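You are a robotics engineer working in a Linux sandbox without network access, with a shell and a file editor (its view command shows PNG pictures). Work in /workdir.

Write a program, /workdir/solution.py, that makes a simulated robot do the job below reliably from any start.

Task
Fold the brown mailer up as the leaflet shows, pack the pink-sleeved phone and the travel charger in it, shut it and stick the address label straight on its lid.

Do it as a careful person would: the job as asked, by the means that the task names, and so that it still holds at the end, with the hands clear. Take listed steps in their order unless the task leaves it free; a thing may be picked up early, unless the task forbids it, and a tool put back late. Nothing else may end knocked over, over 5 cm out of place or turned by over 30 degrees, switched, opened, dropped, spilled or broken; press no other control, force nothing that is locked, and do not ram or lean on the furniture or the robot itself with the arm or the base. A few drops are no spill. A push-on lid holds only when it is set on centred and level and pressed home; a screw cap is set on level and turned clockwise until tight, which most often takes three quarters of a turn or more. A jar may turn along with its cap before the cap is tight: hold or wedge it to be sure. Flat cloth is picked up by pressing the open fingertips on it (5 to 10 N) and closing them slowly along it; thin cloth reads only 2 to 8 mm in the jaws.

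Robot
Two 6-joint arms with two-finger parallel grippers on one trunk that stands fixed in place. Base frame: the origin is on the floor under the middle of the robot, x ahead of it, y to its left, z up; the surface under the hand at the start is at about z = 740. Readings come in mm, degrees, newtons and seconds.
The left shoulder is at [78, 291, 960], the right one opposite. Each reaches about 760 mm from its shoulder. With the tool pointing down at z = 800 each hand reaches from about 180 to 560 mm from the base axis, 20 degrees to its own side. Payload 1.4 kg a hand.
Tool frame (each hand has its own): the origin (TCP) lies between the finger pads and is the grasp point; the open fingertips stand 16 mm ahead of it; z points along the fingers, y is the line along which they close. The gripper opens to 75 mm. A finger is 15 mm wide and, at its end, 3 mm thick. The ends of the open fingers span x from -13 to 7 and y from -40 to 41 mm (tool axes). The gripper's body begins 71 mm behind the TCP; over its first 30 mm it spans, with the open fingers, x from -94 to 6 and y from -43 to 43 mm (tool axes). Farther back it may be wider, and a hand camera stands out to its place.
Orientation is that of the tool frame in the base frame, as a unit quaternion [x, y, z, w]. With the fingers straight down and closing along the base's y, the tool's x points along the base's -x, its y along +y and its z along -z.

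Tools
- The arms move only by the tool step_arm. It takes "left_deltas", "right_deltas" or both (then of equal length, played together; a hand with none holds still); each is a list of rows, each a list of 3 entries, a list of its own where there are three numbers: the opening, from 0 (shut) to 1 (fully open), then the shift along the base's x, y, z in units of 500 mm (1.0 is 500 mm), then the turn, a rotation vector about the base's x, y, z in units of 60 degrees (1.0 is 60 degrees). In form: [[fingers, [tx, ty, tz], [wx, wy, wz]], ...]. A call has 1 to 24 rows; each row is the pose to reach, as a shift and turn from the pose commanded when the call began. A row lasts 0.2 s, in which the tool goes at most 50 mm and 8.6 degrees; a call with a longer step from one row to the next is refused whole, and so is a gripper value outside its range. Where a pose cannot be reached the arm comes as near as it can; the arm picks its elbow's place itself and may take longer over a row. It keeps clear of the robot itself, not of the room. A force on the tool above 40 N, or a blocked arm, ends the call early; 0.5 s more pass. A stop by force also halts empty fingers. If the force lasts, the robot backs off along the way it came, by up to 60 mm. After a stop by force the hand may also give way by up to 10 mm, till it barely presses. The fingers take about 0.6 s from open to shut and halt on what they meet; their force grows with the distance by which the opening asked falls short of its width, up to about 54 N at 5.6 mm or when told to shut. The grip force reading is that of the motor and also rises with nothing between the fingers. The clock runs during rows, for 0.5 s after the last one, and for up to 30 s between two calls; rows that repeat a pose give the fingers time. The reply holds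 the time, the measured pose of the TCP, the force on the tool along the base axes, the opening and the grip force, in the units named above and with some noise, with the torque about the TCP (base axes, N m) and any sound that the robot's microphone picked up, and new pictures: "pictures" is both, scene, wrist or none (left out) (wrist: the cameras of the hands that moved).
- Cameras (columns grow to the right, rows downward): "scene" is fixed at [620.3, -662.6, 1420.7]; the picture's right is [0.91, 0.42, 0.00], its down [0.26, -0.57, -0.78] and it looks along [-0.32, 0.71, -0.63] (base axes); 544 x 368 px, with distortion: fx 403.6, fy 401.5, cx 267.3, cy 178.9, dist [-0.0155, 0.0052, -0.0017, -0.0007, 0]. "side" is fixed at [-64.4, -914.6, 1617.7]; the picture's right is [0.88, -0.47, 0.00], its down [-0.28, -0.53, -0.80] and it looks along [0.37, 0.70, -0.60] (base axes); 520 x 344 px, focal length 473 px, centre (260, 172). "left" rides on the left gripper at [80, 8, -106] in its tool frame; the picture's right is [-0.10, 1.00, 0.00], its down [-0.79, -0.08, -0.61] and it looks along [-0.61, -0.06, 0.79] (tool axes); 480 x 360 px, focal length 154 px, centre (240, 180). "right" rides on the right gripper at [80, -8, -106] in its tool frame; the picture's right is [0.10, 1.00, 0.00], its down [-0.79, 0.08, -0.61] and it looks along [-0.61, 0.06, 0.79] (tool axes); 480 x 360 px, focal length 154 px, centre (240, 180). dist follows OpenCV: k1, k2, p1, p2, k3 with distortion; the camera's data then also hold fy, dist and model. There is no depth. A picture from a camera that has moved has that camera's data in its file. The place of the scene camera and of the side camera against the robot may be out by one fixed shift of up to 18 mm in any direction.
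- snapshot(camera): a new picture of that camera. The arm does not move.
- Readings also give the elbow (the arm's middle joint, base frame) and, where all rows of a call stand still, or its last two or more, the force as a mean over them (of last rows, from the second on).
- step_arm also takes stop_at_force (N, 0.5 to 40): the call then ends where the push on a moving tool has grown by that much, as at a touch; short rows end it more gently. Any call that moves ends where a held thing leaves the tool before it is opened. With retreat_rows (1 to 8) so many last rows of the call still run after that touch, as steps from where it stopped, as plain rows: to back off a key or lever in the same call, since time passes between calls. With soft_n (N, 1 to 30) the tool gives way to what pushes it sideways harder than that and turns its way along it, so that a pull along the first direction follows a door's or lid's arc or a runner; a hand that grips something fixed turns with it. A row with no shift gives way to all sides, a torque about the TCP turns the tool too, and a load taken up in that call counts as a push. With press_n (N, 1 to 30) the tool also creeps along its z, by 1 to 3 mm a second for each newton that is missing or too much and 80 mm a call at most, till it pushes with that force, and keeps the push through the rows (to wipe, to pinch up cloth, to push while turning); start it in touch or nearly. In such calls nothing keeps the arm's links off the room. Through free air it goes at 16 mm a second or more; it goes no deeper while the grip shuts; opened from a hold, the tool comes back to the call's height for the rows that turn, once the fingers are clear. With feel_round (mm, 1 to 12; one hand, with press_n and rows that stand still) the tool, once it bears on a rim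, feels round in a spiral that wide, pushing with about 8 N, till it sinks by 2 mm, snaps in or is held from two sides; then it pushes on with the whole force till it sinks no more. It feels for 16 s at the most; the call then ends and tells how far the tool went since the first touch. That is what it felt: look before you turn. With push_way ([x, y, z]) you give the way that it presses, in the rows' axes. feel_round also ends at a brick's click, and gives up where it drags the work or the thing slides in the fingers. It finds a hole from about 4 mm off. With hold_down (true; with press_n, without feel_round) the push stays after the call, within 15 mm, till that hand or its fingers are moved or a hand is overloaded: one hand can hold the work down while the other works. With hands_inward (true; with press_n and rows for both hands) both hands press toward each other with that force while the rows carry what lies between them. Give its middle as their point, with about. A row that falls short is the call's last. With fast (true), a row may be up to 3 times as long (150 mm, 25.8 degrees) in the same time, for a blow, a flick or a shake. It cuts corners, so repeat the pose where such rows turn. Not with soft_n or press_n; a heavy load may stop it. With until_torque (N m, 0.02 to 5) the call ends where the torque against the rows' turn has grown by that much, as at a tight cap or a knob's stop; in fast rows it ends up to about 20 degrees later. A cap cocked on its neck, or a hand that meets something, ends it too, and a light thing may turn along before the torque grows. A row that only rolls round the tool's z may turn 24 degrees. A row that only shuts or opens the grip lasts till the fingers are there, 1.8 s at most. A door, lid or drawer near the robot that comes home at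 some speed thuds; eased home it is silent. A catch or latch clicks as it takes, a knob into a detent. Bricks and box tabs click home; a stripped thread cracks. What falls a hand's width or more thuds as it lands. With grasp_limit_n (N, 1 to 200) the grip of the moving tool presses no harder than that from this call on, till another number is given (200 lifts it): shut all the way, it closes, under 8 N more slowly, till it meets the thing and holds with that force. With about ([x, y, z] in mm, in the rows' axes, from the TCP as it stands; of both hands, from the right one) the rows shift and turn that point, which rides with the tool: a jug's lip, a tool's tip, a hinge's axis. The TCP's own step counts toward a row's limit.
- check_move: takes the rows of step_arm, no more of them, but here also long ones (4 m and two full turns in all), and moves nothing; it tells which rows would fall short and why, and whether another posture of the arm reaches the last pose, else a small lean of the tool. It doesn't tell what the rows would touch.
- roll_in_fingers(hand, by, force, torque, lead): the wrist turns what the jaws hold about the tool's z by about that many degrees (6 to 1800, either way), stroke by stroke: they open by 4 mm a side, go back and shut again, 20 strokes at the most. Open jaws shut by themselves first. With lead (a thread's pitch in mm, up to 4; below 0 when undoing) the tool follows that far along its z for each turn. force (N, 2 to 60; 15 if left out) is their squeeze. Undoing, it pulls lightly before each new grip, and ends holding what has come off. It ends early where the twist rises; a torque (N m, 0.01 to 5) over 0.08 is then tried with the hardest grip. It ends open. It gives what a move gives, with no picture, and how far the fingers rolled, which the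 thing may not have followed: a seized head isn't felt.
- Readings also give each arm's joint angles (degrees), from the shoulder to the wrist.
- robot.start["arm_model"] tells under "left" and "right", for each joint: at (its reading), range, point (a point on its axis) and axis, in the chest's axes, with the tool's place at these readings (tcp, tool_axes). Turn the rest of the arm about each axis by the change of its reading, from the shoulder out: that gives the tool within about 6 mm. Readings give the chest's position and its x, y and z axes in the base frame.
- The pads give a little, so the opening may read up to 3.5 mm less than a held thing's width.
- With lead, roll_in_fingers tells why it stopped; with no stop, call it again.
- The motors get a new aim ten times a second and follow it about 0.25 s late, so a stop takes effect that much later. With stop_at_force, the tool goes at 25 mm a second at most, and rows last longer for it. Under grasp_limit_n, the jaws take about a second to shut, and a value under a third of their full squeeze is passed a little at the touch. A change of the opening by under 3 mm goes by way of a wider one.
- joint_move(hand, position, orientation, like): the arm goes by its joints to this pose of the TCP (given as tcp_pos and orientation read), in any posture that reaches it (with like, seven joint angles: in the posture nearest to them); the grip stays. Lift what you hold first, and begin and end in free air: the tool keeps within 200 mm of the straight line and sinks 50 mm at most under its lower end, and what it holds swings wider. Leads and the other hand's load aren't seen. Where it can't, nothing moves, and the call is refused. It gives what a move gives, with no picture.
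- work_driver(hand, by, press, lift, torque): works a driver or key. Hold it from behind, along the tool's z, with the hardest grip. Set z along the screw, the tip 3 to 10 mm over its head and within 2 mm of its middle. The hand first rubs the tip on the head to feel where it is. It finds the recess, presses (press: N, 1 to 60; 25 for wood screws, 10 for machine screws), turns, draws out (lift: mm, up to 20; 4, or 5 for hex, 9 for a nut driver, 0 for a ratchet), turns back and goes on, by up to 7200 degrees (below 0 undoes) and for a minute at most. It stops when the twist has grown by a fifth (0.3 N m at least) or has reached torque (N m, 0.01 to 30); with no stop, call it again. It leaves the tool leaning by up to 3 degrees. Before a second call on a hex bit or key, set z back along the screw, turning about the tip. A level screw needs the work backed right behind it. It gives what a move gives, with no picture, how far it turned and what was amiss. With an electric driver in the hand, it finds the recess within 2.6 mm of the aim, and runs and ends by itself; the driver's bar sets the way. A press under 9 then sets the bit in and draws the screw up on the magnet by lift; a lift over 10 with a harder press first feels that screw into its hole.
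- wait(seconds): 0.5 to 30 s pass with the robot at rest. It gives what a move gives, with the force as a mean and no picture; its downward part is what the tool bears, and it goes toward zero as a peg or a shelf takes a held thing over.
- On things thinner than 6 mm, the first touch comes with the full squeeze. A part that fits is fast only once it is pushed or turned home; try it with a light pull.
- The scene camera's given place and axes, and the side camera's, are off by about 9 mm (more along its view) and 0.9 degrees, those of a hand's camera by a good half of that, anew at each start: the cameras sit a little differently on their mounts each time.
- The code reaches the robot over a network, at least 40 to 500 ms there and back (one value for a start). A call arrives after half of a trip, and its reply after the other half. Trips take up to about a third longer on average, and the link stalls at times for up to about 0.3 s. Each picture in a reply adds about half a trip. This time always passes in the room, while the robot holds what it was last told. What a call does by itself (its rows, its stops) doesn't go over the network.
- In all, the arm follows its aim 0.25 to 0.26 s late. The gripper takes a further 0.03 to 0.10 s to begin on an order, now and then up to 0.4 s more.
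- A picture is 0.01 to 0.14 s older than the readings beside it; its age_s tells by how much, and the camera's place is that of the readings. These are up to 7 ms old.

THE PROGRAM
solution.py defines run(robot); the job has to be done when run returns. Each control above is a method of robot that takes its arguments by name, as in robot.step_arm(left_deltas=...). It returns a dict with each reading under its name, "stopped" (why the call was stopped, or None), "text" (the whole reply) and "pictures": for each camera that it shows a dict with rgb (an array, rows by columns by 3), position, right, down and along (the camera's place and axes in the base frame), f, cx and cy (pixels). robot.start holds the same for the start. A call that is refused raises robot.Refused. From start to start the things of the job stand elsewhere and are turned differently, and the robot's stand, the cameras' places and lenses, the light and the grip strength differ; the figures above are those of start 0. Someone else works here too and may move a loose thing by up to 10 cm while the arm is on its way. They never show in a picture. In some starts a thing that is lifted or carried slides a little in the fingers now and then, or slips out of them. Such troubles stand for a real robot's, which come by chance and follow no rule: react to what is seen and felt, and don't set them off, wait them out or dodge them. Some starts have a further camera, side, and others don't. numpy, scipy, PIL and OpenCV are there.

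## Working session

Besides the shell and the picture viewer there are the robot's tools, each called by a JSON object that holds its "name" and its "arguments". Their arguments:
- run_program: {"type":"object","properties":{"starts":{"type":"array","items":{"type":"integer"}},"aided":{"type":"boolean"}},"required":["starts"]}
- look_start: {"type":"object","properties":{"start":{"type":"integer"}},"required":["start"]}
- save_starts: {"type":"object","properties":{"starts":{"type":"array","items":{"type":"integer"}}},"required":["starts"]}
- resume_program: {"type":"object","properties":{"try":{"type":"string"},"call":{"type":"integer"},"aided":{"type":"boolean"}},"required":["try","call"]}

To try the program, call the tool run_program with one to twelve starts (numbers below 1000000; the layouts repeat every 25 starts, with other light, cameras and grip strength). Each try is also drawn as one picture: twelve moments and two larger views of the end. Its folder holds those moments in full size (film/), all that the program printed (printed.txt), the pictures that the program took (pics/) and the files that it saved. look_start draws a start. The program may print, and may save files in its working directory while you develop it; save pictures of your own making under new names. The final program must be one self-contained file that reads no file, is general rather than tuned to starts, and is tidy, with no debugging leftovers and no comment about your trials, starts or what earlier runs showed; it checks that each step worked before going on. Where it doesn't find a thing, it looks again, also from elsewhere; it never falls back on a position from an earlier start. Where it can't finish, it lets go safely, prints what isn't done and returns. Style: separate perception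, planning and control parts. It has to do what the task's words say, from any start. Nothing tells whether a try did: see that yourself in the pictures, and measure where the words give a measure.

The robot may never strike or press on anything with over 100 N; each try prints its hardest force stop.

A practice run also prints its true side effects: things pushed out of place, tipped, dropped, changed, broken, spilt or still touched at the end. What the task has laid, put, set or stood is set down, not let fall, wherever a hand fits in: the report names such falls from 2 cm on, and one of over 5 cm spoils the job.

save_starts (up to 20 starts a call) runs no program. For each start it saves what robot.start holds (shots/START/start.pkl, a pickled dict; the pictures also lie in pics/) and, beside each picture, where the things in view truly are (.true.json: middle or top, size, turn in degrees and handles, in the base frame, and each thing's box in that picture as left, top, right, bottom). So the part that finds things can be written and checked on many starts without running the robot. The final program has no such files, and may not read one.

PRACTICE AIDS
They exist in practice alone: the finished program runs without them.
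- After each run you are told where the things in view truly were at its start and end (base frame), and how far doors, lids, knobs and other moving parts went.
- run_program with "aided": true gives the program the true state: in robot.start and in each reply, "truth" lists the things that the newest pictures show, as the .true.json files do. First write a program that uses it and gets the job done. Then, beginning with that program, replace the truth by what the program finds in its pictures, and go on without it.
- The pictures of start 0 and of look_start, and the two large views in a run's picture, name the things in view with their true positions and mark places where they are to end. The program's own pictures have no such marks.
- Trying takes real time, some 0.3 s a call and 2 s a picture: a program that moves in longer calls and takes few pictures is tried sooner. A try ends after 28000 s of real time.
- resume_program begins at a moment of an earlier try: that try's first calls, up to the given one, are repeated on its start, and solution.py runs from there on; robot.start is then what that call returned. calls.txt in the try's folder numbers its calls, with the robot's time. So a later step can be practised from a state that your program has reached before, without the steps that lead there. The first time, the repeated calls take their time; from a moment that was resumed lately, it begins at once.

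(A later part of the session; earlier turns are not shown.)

```bash
cd /workdir && ls src && wc -l src/[0-9]*.py src/dev.py && cat src/00_head.py src/10_model.py
```

```text
00_head.py
10_model.py
20_see.py
30_arm.py
40_plan.py
45_route.py
50_bench.py
55_moves.py
60_job.py
ctl0.py
dev.py
e1.py
e2.py
e3.py
e4.py
e5.py
e6.py
x1.py
x10.py
x11.py
x12.py
x13.py
x14.py
x15.py
x16.py
x17.py
x18.py
x19.py
x2.py
x20.py
x21.py
x22.py
x23.py
x24.py
x25.py
x26.py
x3.py
x4.py
x5.py
x6.py
x7.py
x8.py
x9.py
   97 src/00_head.py
  124 src/10_model.py
  375 src/20_see.py
  305 src/30_arm.py
   84 src/40_plan.py
  104 src/45_route.py
  108 src/50_bench.py
  317 src/55_moves.py
    6 src/60_job.py
   70 src/dev.py
 1590 total
"""Fold a roll-end mailer, pack a phone and a charger in it, shut it and label it.

Parts: geometry, models of the things, perception, arm control, planning, the job's steps.
Units are mm and degrees. Poses are 4x4 matrices. The mailer's own frame has its origin on the
table under the middle of the base, u toward its right side wall, v toward the lid, z up.
"""
import re
from collections import namedtuple
from itertools import chain

import cv2
import numpy as np
from scipy.optimize import least_squares
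from scipy.spatial.transform import Rotation

# ============================================================================ geometry

TABLE_Z = 740.0
STAND_FRONT = 175.0         # the robot's own stand reaches this far ahead
HANDS = ("left", "right")
SIDE_HAND = {-1: "left", 1: "right"}


def sind(a):
    return np.sin(np.radians(a))


def cosd(a):
    return np.cos(np.radians(a))


def wrap(angle, period=360.0):
    return (angle + period / 2) % period - period / 2


def unit(v):
    v = np.asarray(v, float)
    return v / np.maximum(np.linalg.norm(v, axis=-1, keepdims=True), 1e-12)


def turn(vector):
    """Pose that turns by a rotation vector."""
    pose = np.eye(4)
    pose[:3, :3] = cv2.Rodrigues(np.radians(np.asarray(vector, float)))[0]
    return pose


def turn_of(pose):
    return np.degrees(cv2.Rodrigues(np.ascontiguousarray(pose[:3, :3]))[0][:, 0])


def rx(a):
    return turn((a, 0, 0))


def ry(a):
    return turn((0, a, 0))


def rz(a):
    return turn((0, 0, a))


def shift(x, y, z):
    pose = np.eye(4)
    pose[:3, 3] = x, y, z
    return pose


def inv(pose):
    out = np.eye(4)
    out[:3, :3] = pose[:3, :3].T
    out[:3, 3] = -pose[:3, :3].T @ pose[:3, 3]
    return out


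def apply(pose, points):
    return np.asarray(points, float) @ pose[:3, :3].T + pose[:3, 3]


def on_table(x, y, yaw):
    return shift(x, y, TABLE_Z) @ rz(yaw)


def yaw_of(pose):
    return np.degrees(np.arctan2(pose[1, 0], pose[0, 0]))


def rectangle(length, width, x=0.0, y=0.0):
    return np.array([(-1, -1, 0), (1, -1, 0), (1, 1, 0), (-1, 1, 0)]) * (length / 2, width / 2, 0) + (x, y, 0)


def nudge(error, about):
    """Pose change made of a shift error[:3] and a turn error[3:] about a point."""
    return shift(*(about + error[:3])) @ turn(error[3:]) @ shift(*-about)


# ============================================================================ models of the things

CARD = 3.0
HALF_U, HALF_V = 98.2, 56.5
WALL, WALL_TOP, INNER = 58.1, 6.8, 56.5
EAR_U, WING_U = 94.8, 87.0
LID, TUCK = 109.6, 53.0


class Panel:
    """One panel. In its frame x runs along its crease, y away from it, z out of its inner face."""

    def __init__(self, parent, origin, direction, outline, holes=()):
        self.parent = parent
        self.mount = shift(*origin, 0) @ rz(direction)
        outline = np.array(outline, float)
        if cv2.contourArea(outline.astype(np.float32), True) < 0:
            outline = outline[::-1]
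        self.outline = np.c_[outline, np.zeros(len(outline))]
        self.hull = cv2.convexHull(outline.astype(np.float32))[:, 0].astype(float)
        self.holes = [np.c_[h, np.zeros(len(h))] for h in holes]
        points, normals = [], []
        for ring in [self.outline] + self.holes:
            for a, b in zip(ring, np.roll(ring, -1, axis=0)):
                count = int(np.linalg.norm(b - a) / 5)
                for k in range(count):
                    points.append(a + (b - a) * (k + 1) / (count + 1))
                    normals.append(unit((b[1] - a[1], a[0] - b[0], 0)))
        self.points, self.normals = np.array(points), np.array(normals)

    def covers(self, points):
        edges, rays = np.roll(self.hull, -1, axis=0) - self.hull, points[:, None, :2] - self.hull
        return (edges[:, 0] * rays[..., 1] > edges[:, 1] * rays[..., 0]).all(1)


def mirrored(half):
    return list(half) + [(-x, y) for x, y in half[::-1]]


def build_panels():
    ear = [(3, 0), (4, 49), (7, 52), (39, 52), (54, 28), (56, 0)]
    wing = [(3.5, 0), (8, 12), (17, 24), (31, 36), (50, 48), (86, 48), (103.5, 0)]
    inner = [(55, 0), (51, INNER), (41, INNER), (39, INNER + 2.5), (21, INNER + 2.5), (19, INNER)]
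    notch = [(11, WALL), (9.5, WALL - 5.5), (5.5, WALL - 9.5), (0.1, WALL - 11)]
    tuck = [(82, 0), (82, 33), (79.3, 43), (72, 50.3), (62, TUCK)]
    slots = [[(u - 2.3, v - 12), (u - 2.3, v + 12), (u + 2.3, v + 12), (u + 2.3, v - 12)]
             for u in (-91.4, 91.4) for v in (-30, 30)]
    panels = {
        "base": Panel(None, (0, 0), 0, mirrored([(HALF_U, -HALF_V), (HALF_U, HALF_V)]), slots),
        "front": Panel("base", (0, -HALF_V), 180, mirrored([(EAR_U, 0), (EAR_U, WALL)] + notch)),
        "back": Panel("base", (0, HALF_V), 0, mirrored([(EAR_U, 0), (EAR_U, WALL)])),
        "lid": Panel("back", (0, WALL), 0, mirrored([(WING_U, 0), (WING_U, LID)])),
        "tuck": Panel("lid", (0, LID), 0, mirrored(tuck)),
    }
    for side in (-1, 1):
        def flap(parent, along, reach, outline):
            return Panel(parent, (along * reach, 0), -90 * along, [(-along * x, y) for x, y in outline])
        panels["front_ear", side] = flap("front", -side, EAR_U, ear)
        panels["back_ear", side] = flap("back", side, EAR_U, ear)
        panels["wing", side] = flap("lid", side, WING_U, wing)
        panels["outer", side] = Panel("base", (side * HALF_U, 0), -90 * side, mirrored([(58, 0), (58, WALL)]))
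        panels["top", side] = Panel(("outer", side), (0, WALL), 0, mirrored([(55, 0), (55, WALL_TOP)]))
        panels["inner", side] = Panel(("top", side), (0, WALL_TOP), 0, mirrored(inner))
    return panels


PANELS = build_panels()


class Mailer:
    """Where the mailer lies (x, y, yaw) and how far each crease is folded."""

    def __init__(self, place, folds=None):
        self.place = np.array(place, float)
        self.folds = {name: 0.0 for name in PANELS if name != "base"}
        self.folds.update(folds or {})

    def copy(self, folds=None):
        return Mailer(self.place, {**self.folds, **(folds or {})})

    @property
    def pose(self):
        return on_table(*self.place)

    def frames(self, base=None):
        """Pose of each panel, with the mailer's own frame at `base`."""
        frames = {"base": (self.pose if base is None else base) @ shift(0, 0, CARD / 2)}
        for name, angle in self.folds.items():
            frames[name] = frames[PANELS[name].parent] @ PANELS[name].mount @ rx(angle)
        return frames

    def outlines(self, base=None):
        return [apply(frame, PANELS[name].outline) for name, frame in self.frames(base).items()]


FLAT_BLANK = Mailer((0, 0, 0)).outlines(np.eye(4))

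Kind = namedtuple("Kind", "name size foot colour")
PHONE = Kind("phone", (132, 57, 17), 0, "pink")
CHARGER = Kind("charger", (56, 38, 19), 0, "white")
LABEL = Kind("label", (60, 80, 0), 75, "white")
FEEDER_SIZE, FEEDER_BEHIND = (120, 118, 75), 43.0       # its middle lies this far behind the label's


class Thing:
    """A box-shaped thing that lies level at (x, y, yaw), with its underside `kind.foot` above the table."""

    def __init__(self, kind, place):
        self.kind, self.place, self.folds = kind, np.array(place, float), {}

    def copy(self):
        return Thing(self.kind, self.place)

    @property
    def pose(self):
        return on_table(*self.place) @ shift(0, 0, self.kind.foot)

    def frames(self):
        return {"body": self.pose}

    def outline(self, margin=0.0):
        return apply(self.pose, rectangle(self.kind.size[0] + 2 * margin, self.kind.size[1] + 2 * margin))
```

```bash
cd /workdir && cat src/20_see.py
```

```text
# ============================================================================ perception

MAT_TINT = np.array([-0.52, -0.16])     # log(R/G), log(B/G) once grey is neutral
CARD_TINT = np.array([0.17, -0.26])
PINK_TINT = np.array([0.36, 0.05])
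SEEN_FINGERTIPS = np.array([[6.9, -39.2, 16.0], [6.9, 39.2, 16.0]])    # open gripper, tool frame
CELL = 4.0                              # the table is mapped on a grid of this pitch
GRID = np.stack(np.meshgrid(np.arange(100, 900, CELL), np.arange(-760, 760, CELL), indexing="ij"), -1)


def ramp(values, zero, one):
    return np.clip((values - zero) / (one - zero), 0, 1).astype(np.float32)


class View:
    """One picture with its camera's pose, and how much each pixel looks like each material."""

    def __init__(self, name, picture):
        self.name = name
        self.rgb = np.ascontiguousarray(picture["rgb"])
        self.height, self.width = self.rgb.shape[:2]
        self.focal = np.array([picture["f"], picture.get("fy", picture["f"])], float)
        self.centre = np.array([picture["cx"], picture["cy"]], float) - 0.5
        self.dist = np.array(picture.get("dist", np.zeros(5)), float)
        self.pose = shift(*picture["position"])
        axes = np.column_stack([picture["right"], picture["down"], picture["along"]])
        self.pose[:3, :3] = Rotation.from_matrix(axes).as_matrix()
        self.pivot = self.pose[:3, 3].copy()
        self.slack = np.array([12.0] * 3 + [0.9] * 3)
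        self._classify()

    def _classify(self):
        smooth = cv2.GaussianBlur(self.rgb.astype(np.float32), (0, 0), 0.7) + 2
        tint = np.log(smooth[..., [0, 2]] / smooth[..., 1:2])
        green = (tint[..., 0] < -0.4) & (np.abs(tint[..., 1] + 0.15) < 0.2) & (smooth[..., 1] > 45)
        seen = green.sum() > 1500
        self.tint = tint - (np.median(tint[green], axis=0) - MAT_TINT if seen else (-0.05, 0.0))
        self.light = smooth[..., 1] / (np.percentile(smooth[..., 1][green], 70) if seen else 125.0)
        self.red = self.rgb[..., 0].astype(np.float32)
        self.card = ramp(np.linalg.norm(self.tint - CARD_TINT, axis=-1), 0.24, 0.12)
        self.pink = ramp(np.linalg.norm((self.tint - PINK_TINT) * (0.8, 1.2), axis=-1), 0.22, 0.11)
        self.mat = ramp(self.tint[..., 0], -0.17, -0.33) * ramp(self.tint[..., 1], 0.1, 0.0)
        grey = ramp(np.linalg.norm(self.tint, axis=-1), 0.2, 0.1)
        self.white = grey * ramp(self.light, 0.6, 0.9)
        self.dark = ramp(self.light, 0.95, 0.75) * ramp(self.tint[..., 1], -0.06, 0.02) * ramp(self.tint[..., 0], 0.2, 0.1)
        self.backdrop = np.maximum(self.mat, self.white)

    def pixels(self, local):
        xy = local[..., :2] / np.maximum(local[..., 2:], 1e-3)
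        if self.dist.any():
            k1, k2, p1, p2, k3 = self.dist
            x, y = np.moveaxis(np.clip(xy, -1.5, 1.5), -1, 0)
            r2 = x * x + y * y
            gain = 1 + r2 * (k1 + r2 * (k2 + r2 * k3))
            xy = np.stack([x * gain + 2 * p1 * x * y + p2 * (r2 + 2 * x * x),
                           y * gain + p1 * (r2 + 2 * y * y) + 2 * p2 * x * y], -1)
        return xy * self.focal + self.centre

    def project(self, points, pose=None):
        return self.pixels(apply(inv(self.pose if pose is None else pose), points))

    def sees(self, points, margin=2):
        local = apply(inv(self.pose), points)
        px = self.pixels(local)
        return (local[..., 2] > 10) & (px >= margin).all(-1) & (px < np.array([self.width, self.height]) - margin - 1).all(-1)

    def sample(self, image, pixels):
        pixels = np.clip(pixels, -1e4, 1e4).astype(np.float32)
        grid = pixels if pixels.ndim == 3 else pixels[None]
        values = cv2.remap(image.astype(np.float32), grid[..., 0], grid[..., 1], cv2.INTER_LINEAR)
        return values if pixels.ndim == 3 else values[0]

    def from_above(self, image, height=0.0):
        """The image laid on the table's grid, as if all that it shows were at this height."""
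        points = np.dstack([GRID, np.full(GRID.shape[:2], TABLE_Z + height)])
        return self.sample(image, self.project(points)) * self.sees(points)

    def fill(self, mask, polygon, value=1):
        """Paint a polygon given in space, cut off at the camera."""
        local = apply(inv(self.pose), polygon)
        kept = []
        for a, b in zip(local, np.roll(local, -1, axis=0)):
            if a[2] > 8:
                kept.append(a)
            if (a[2] > 8) != (b[2] > 8):
                kept.append(a + (b - a) * (8 - a[2]) / (b[2] - a[2]))
        if len(kept) > 2:
            cv2.fillPoly(mask, [np.round(self.pixels(np.array(kept)) * 16).astype(np.int32)], value, shift=4)

    def cover(self, mailer):
        """Mask of the pixels where the model puts card."""
        mask = np.zeros((self.height, self.width), np.uint8)
        for name, frame in mailer.frames().items():
            self.fill(mask, apply(frame, PANELS[name].outline))
            for hole in PANELS[name].holes:
                self.fill(mask, apply(frame, hole), 0)
        return mask


class Contour:
    """Points of a model's silhouette in one view, matched to the picture's edges."""

    def __init__(self, view, model, reach):
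        self.view, self.parts, pixels, normals = view, [], [], []
        frames = model.frames()
        for name, local, outward, along in self.rim(model):
            points = apply(frames[name], local)
            px = view.project(points)
            normal = unit(view.project(points + along) - px)[:, ::-1] * (1, -1)
            normal *= np.sign(np.sum(normal * (view.project(points + outward) - px), -1, keepdims=True))
            keep = view.sees(points) & self.exposed(px, normal)
            self.parts.append((name, local[keep]))
            pixels.append(px[keep])
            normals.append(normal[keep])
        self.normals = np.vstack(normals)
        self.edges, self.found = self._search(np.vstack(pixels), reach)

    def exposed(self, pixels, normals):
        return True

    def _search(self, pixels, reach):
        view, count = self.view, len(pixels)
        if count == 0:
            return pixels, np.zeros(0, bool)
        steps = np.arange(-reach - 4, reach + 5)
        line = pixels[:, None] + steps[None, :, None] * self.normals[:, None]
        inside, outside = view.sample(self.inside, line), view.sample(self.outside, line)
        score = (inside[:, 1:-7] + inside[:, 2:-6]) / 2 * np.maximum(outside[:, 6:-2], outside[:, 8:])
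        steps = steps[4:-4]
        best = np.argmax(score * (1 - 0.4 * np.abs(steps) / reach), axis=1)
        found = score[np.arange(count), best] > 0.55
        fine = steps[best][:, None] + np.arange(-3, 3.01, 0.25)
        red = view.sample(view.red, pixels[:, None] + fine[..., None] * self.normals[:, None])
        drop = np.abs(red[:, 4:] - red[:, :-4])
        weight = np.maximum(drop - 0.7 * drop.max(1, keepdims=True), 0) + 1e-6
        offset = np.sum(weight * fine[:, 2:-2], 1) / weight.sum(1)
        return pixels + offset[:, None] * self.normals, found

    def points(self, frames):
        return np.vstack([apply(frames[name], local) for name, local in self.parts])

    def gaps(self, frames, pose):
        """Distance in pixels from each matched model point to its edge."""
        return np.sum((self.view.project(self.points(frames), pose) - self.edges) * self.normals, -1)[self.found]


class MailerContour(Contour):
    def rim(self, mailer):
        view = self.view
        self.inside, self.outside, self.cover = view.card, view.backdrop, view.cover(mailer)
        for name, frame in mailer.frames().items():
            panel = PANELS[name]
            outward = panel.normals @ frame[:3, :3].T
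            to_camera = unit(view.pose[:3, 3] - apply(frame, panel.points))
            lit_rim = (np.sum(to_camera * outward, -1) > 0) & (outward[:, 2] > 0.5)
            face = np.sign(to_camera @ frame[:3, 2]) * np.where(lit_rim, -1, 1)
            yield name, panel.points + np.outer(face, (0, 0, CARD / 2)), outward, np.cross(frame[:3, 2], outward)

    def exposed(self, pixels, normals):
        return self.view.sample(self.cover, pixels + 2.2 * normals) < 0.3


class ThingContour(Contour):
    """The rim of a thing's top face, which is brighter than its sides."""

    def rim(self, thing):
        view, pose = self.view, thing.pose
        length, width, height = thing.kind.size
        corners = rectangle(length, width) + (0, 0, height)
        within = apply(pose, np.linspace(corners, np.roll(corners, -1, axis=0), 10).reshape(-1, 3) * (0.7, 0.7, 1))
        level = np.percentile(view.sample(view.red, view.project(within)), 65)
        bright = ramp(cv2.GaussianBlur(view.red, (0, 0), 0.8), 0.66 * level, 0.8 * level + 1)
        self.inside, self.outside = bright * getattr(view, thing.kind.colour), np.maximum(1 - bright, view.card)
        for a, b in zip(corners, np.roll(corners, -1, axis=0)):
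            along = pose[:3, :3] @ unit(b - a)
            yield "body", np.linspace(a + 7 * unit(b - a), b - 7 * unit(b - a), 20), np.cross(along, (0, 0, 1)), along


class Fit:
    """Adjusts a model's place, its folds and the cameras' poses till the model lies on the pictures.

    place_slack, fold_slack and each view's slack are the expected errors of the starting values.
    """

    def __init__(self, views, model, place_slack=(5, 5, 2), fold_slack=None, reaches=(20, 12, 7, 4, 3)):
        self.views, self.start = views, model
        self.names = list(fold_slack or {})
        self.poses = [view.pose for view in views]
        self.slack = np.concatenate([place_slack, [fold_slack[n] for n in self.names]] + [v.slack for v in views])
        self.slack = np.maximum(self.slack, 1e-3)
        state = np.zeros(len(self.slack))
        contour = MailerContour if isinstance(model, Mailer) else ThingContour
        for reach in reaches:
            self._adopt(state)
            self.contours = [contour(view, self.model, reach) for view in views]
            state = self._improve(state, max(0.6, reach / 5))
        self._adopt(state)
        gaps = self._gaps(state)
        self.inliers = int(np.sum(np.abs(gaps) < 1.5))
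        self.share = self.inliers / max(len(gaps), 1)
        self.found = self.inliers / max(sum(len(c.found) for c in self.contours), 1)
        self.fold_doubt = dict(zip(self.names, self.doubt[3:]))

    def _unpack(self, state):
        model = self.start.copy()
        model.place += state[:3]
        for name, change in zip(self.names, state[3:]):
            model.folds[name] += change
        errors = state[3 + len(self.names):].reshape(-1, 6)
        return model, [nudge(e, v.pivot) @ pose for e, v, pose in zip(errors, self.views, self.poses)]

    def _adopt(self, state):
        self.model, poses = self._unpack(state)
        for view, pose in zip(self.views, poses):
            view.pose = pose

    def _gaps(self, state):
        model, poses = self._unpack(state)
        frames = model.frames()
        return np.concatenate([c.gaps(frames, pose) for c, pose in zip(self.contours, poses)])

    def _improve(self, state, scale):
        gaps = self._gaps(state)
        slope = np.column_stack([(self._gaps(state + step) - gaps) / 0.05 for step in 0.05 * np.eye(len(state))])
        change = np.zeros(len(state))
        for width in scale * np.array([4, 3, 2, 1.5, 1, 1]):
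            weight = 1 / (1 + ((gaps + slope @ change) / width) ** 2) ** 2 / (2.5 * scale) ** 2
            hessian = slope.T @ (slope * weight[:, None]) + np.diag(self.slack ** -2)
            change = -np.linalg.solve(hessian, slope.T @ (weight * gaps) + state / self.slack ** 2)
        self.covariance = np.linalg.inv(hessian)
        self.doubt = np.sqrt(np.diag(self.covariance))
        return state + change


def hidden(eye, points, frames):
    """Which of the points lie behind a panel."""
    behind = np.zeros(len(points), bool)
    for name, frame in frames.items():
        a, b = apply(inv(frame), eye), apply(inv(frame), points)
        crossing = (a[2] * b[:, 2] < 0) & (np.abs(b[:, 2]) > CARD / 2)
        behind[crossing] |= PANELS[name].covers(a + (b[crossing] - a) * (a[2] / (a[2] - b[crossing, 2:])))
    return behind


def likeness(view, mailer):
    """How well the picture shows the mailer so folded: its edges where they belong, and card nowhere else."""
    frames, eye = mailer.frames(), view.pose[:3, 3]
    points, along = [], []
    for name, frame in frames.items():
        free = PANELS[name].points[:, 1] > 0.1
        points.append(apply(frame, PANELS[name].points[free]))
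        along.append(np.cross(frame[:3, 2], PANELS[name].normals[free] @ frame[:3, :3].T))
    points, along = np.vstack(points), np.vstack(along)
    keep = view.sees(points, 4) & ~hidden(eye, points, frames)
    if not keep.any():
        return 0.0
    px = view.project(points[keep])
    tangent = view.project(points[keep] + along[keep]) - px
    scale = np.linalg.norm(points[keep] - eye, axis=1) / view.focal[0]
    line = px[:, None] + np.arange(-2, 2.1, 1)[:, None] * (unit(tangent)[:, None, ::-1] * (1, -1))
    shade = np.log(view.sample(view.red, line) + 8)
    edges = ramp(np.abs(shade[:, 2:] - shade[:, :-2]).max(1), 0.04, 0.2) - 0.45
    edges *= view.sample(view.card, line).max(1) * np.minimum(np.linalg.norm(tangent, axis=1) * scale, 1)
    area = np.sum(view.cover(mailer) * (view.card - view.backdrop))
    return float(edges.sum() + area * np.median(scale) ** 2 / 120)


def read_fold(views, mailer, choices):
    """The mailer with that one of these sets of folds which fits the pictures best."""
    return max((mailer.copy(folds) for folds in choices), key=lambda trial: sum(likeness(view, trial) for view in views))


def cells(points):
    """Row and column of points on the table's grid."""
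    return np.clip(np.round((np.asarray(points)[..., :2] - GRID[0, 0]) / CELL).astype(int), 0, np.array(GRID.shape[:2]) - 1)


def paint(polygons, mask=None, origin=GRID[0, 0]):
    mask = np.zeros(GRID.shape[:2], np.float32) if mask is None else mask
    for polygon in polygons:
        cv2.fillPoly(mask, [np.round((polygon[:, 1::-1] - origin[::-1]) / CELL * 16).astype(np.int32)], 1, shift=4)
    return mask


def stencil(polygons, yaw, ring=0):
    """Weights that average over these polygons, turned by yaw, less the average over a ring of cells round them."""
    half = int(np.linalg.norm(np.vstack(polygons), axis=1).max() / CELL) + ring + 2
    mask = paint([apply(rz(yaw), p) for p in polygons], np.zeros((2 * half + 1,) * 2, np.float32), np.full(2, -half * CELL))
    if not ring:
        return mask / mask.sum()
    around = cv2.dilate(mask, cv2.getStructuringElement(cv2.MORPH_ELLIPSE, (2 * ring + 1,) * 2)) - mask
    return mask / mask.sum() - around / around.sum()


def match(layers, yaws, allowed=True):
    """The place (x, y, yaw) at which the layers' stencils cover most of their images, and that score.

    A layer is (image on the table's grid, polygons, width of the ring round them).
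    """
    best = (None, -np.inf)
    for yaw in yaws:
        score = sum(cv2.filter2D(image, -1, stencil(polygons, yaw, ring), borderType=cv2.BORDER_CONSTANT)
                    for image, polygons, ring in layers) * allowed
        cell = np.unravel_index(score.argmax(), score.shape)
        if score[cell] > best[1]:
            best = (np.array([*GRID[cell], yaw]), float(score[cell]))
    return best


def find_blank(view, yaws=range(-180, 180, 6)):
    """Fit of the flat blank wherever it lies in this view, or None."""
    place, score = match([(view.from_above(view.card - view.mat), FLAT_BLANK, 5)], yaws)
    fit = Fit([view], Mailer(place), (25, 25, 8), reaches=(12, 7, 4, 3, 3))
    return fit if fit.inliers > 80 and fit.share > 0.7 else None


def align(view, blank, reaches=(24, 16, 10, 6, 4, 3, 3)):
    """Correct a view's pose by the flat blank in it; returns the covariance of that pose, or None."""
    start = view.pose
    if view.name in HANDS:
        view.slack = np.array([10.0] * 3 + [4.0] * 3)
    for tilt in ((0, 0, 0), (5, 0, 0), (-5, 0, 0), (0, 5, 0), (0, -5, 0)):
        view.pose = start @ turn(tilt)
        fit = Fit([view], blank, (0, 0, 0), reaches=reaches)
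        if fit.inliers > 70 and fit.share > 0.93 and fit.found > 0.45:
            return fit.covariance[3:, 3:]
    view.pose = start
    return None


def find_thing(view, kind):
    """Fit of the phone, the charger or the label on its feeder wherever it lies in this view, or None."""
    height = kind.foot + kind.size[2]
    body = [rectangle(*kind.size[:2])]
    if kind is LABEL:
        feeder = [rectangle(20, 100, side * 48, FEEDER_BEHIND) for side in (-1, 1)] + [rectangle(110, 50, 0, 72)]
        layers = [(view.from_above(view.white, height), body, 3), (view.from_above(view.dark, height), feeder, 0)]
    else:
        layers = [(view.from_above(getattr(view, kind.colour) - view.mat, height), body, 4)]
    place, score = match(layers, range(-180, 180 if kind is LABEL else 0, 10), GRID[..., 0] < 720)
    fit = Fit([view], Thing(kind, place), (12, 12, 8), reaches=(8, 5, 3, 3))
    fit.score = score #dev
    return fit if score > 1.1 and fit.inliers > 50 else None


def find_fingertips(views):
    """Pixels of both open fingertips: the dark spikes that stay put while the scene behind changes."""
    top, left, zoom = 120, 170, 6
    grey = np.median([view.rgb[top:top + 80, left:left + 140].mean(-1) for view in views], axis=0)
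    large = cv2.resize(grey.astype(np.float32), None, fx=zoom, fy=zoom, interpolation=cv2.INTER_CUBIC)
    dark = large < (np.percentile(grey[55:], 8) + np.median(grey[:25])) / 2
    labels = cv2.connectedComponents(dark.astype(np.uint8))[1]
    tips = []
    for half in np.split(labels[-1], 2):
        rows, columns = np.nonzero(labels == np.bincount(half[half > 0], minlength=1).argmax())
        end = rows < rows.min() + 1.5 * zoom
        tips.append(((columns[end].mean() + 0.5) / zoom - 0.5 + left, rows.min() / zoom - 0.5 + top))
    return np.array(tips)


class Table:
    """Where the table is clear: its near edge, and each cell's distance from all that must stay put."""

    def __init__(self, views, blank, goods):
        mat = np.max([view.from_above(view.mat) * (np.linalg.norm(GRID - view.pose[:2, 3], axis=-1) < 1.8 * (view.pose[2, 3] - TABLE_Z))
                      for view in views], axis=0) > 0.6
        ahead = mat[:, np.abs(GRID[0, :, 1]) < 280]
        self.edge = float(np.percentile(GRID[ahead.argmax(0), 0, 0], 35))
        loose = cv2.dilate(paint(blank.outlines() + [thing.outline() for thing in goods]), np.ones((9, 9))) > 0
        clear = (mat | loose | (GRID[..., 0] < self.edge + 16)) & (GRID[..., 0] > STAND_FRONT)
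        clear = cv2.medianBlur(clear.astype(np.uint8), 5)
        self.room = cv2.distanceTransform(clear, cv2.DIST_L2, 5) * CELL

    def room_at(self, points):
        return self.room[tuple(np.moveaxis(cells(points), -1, 0))]
```

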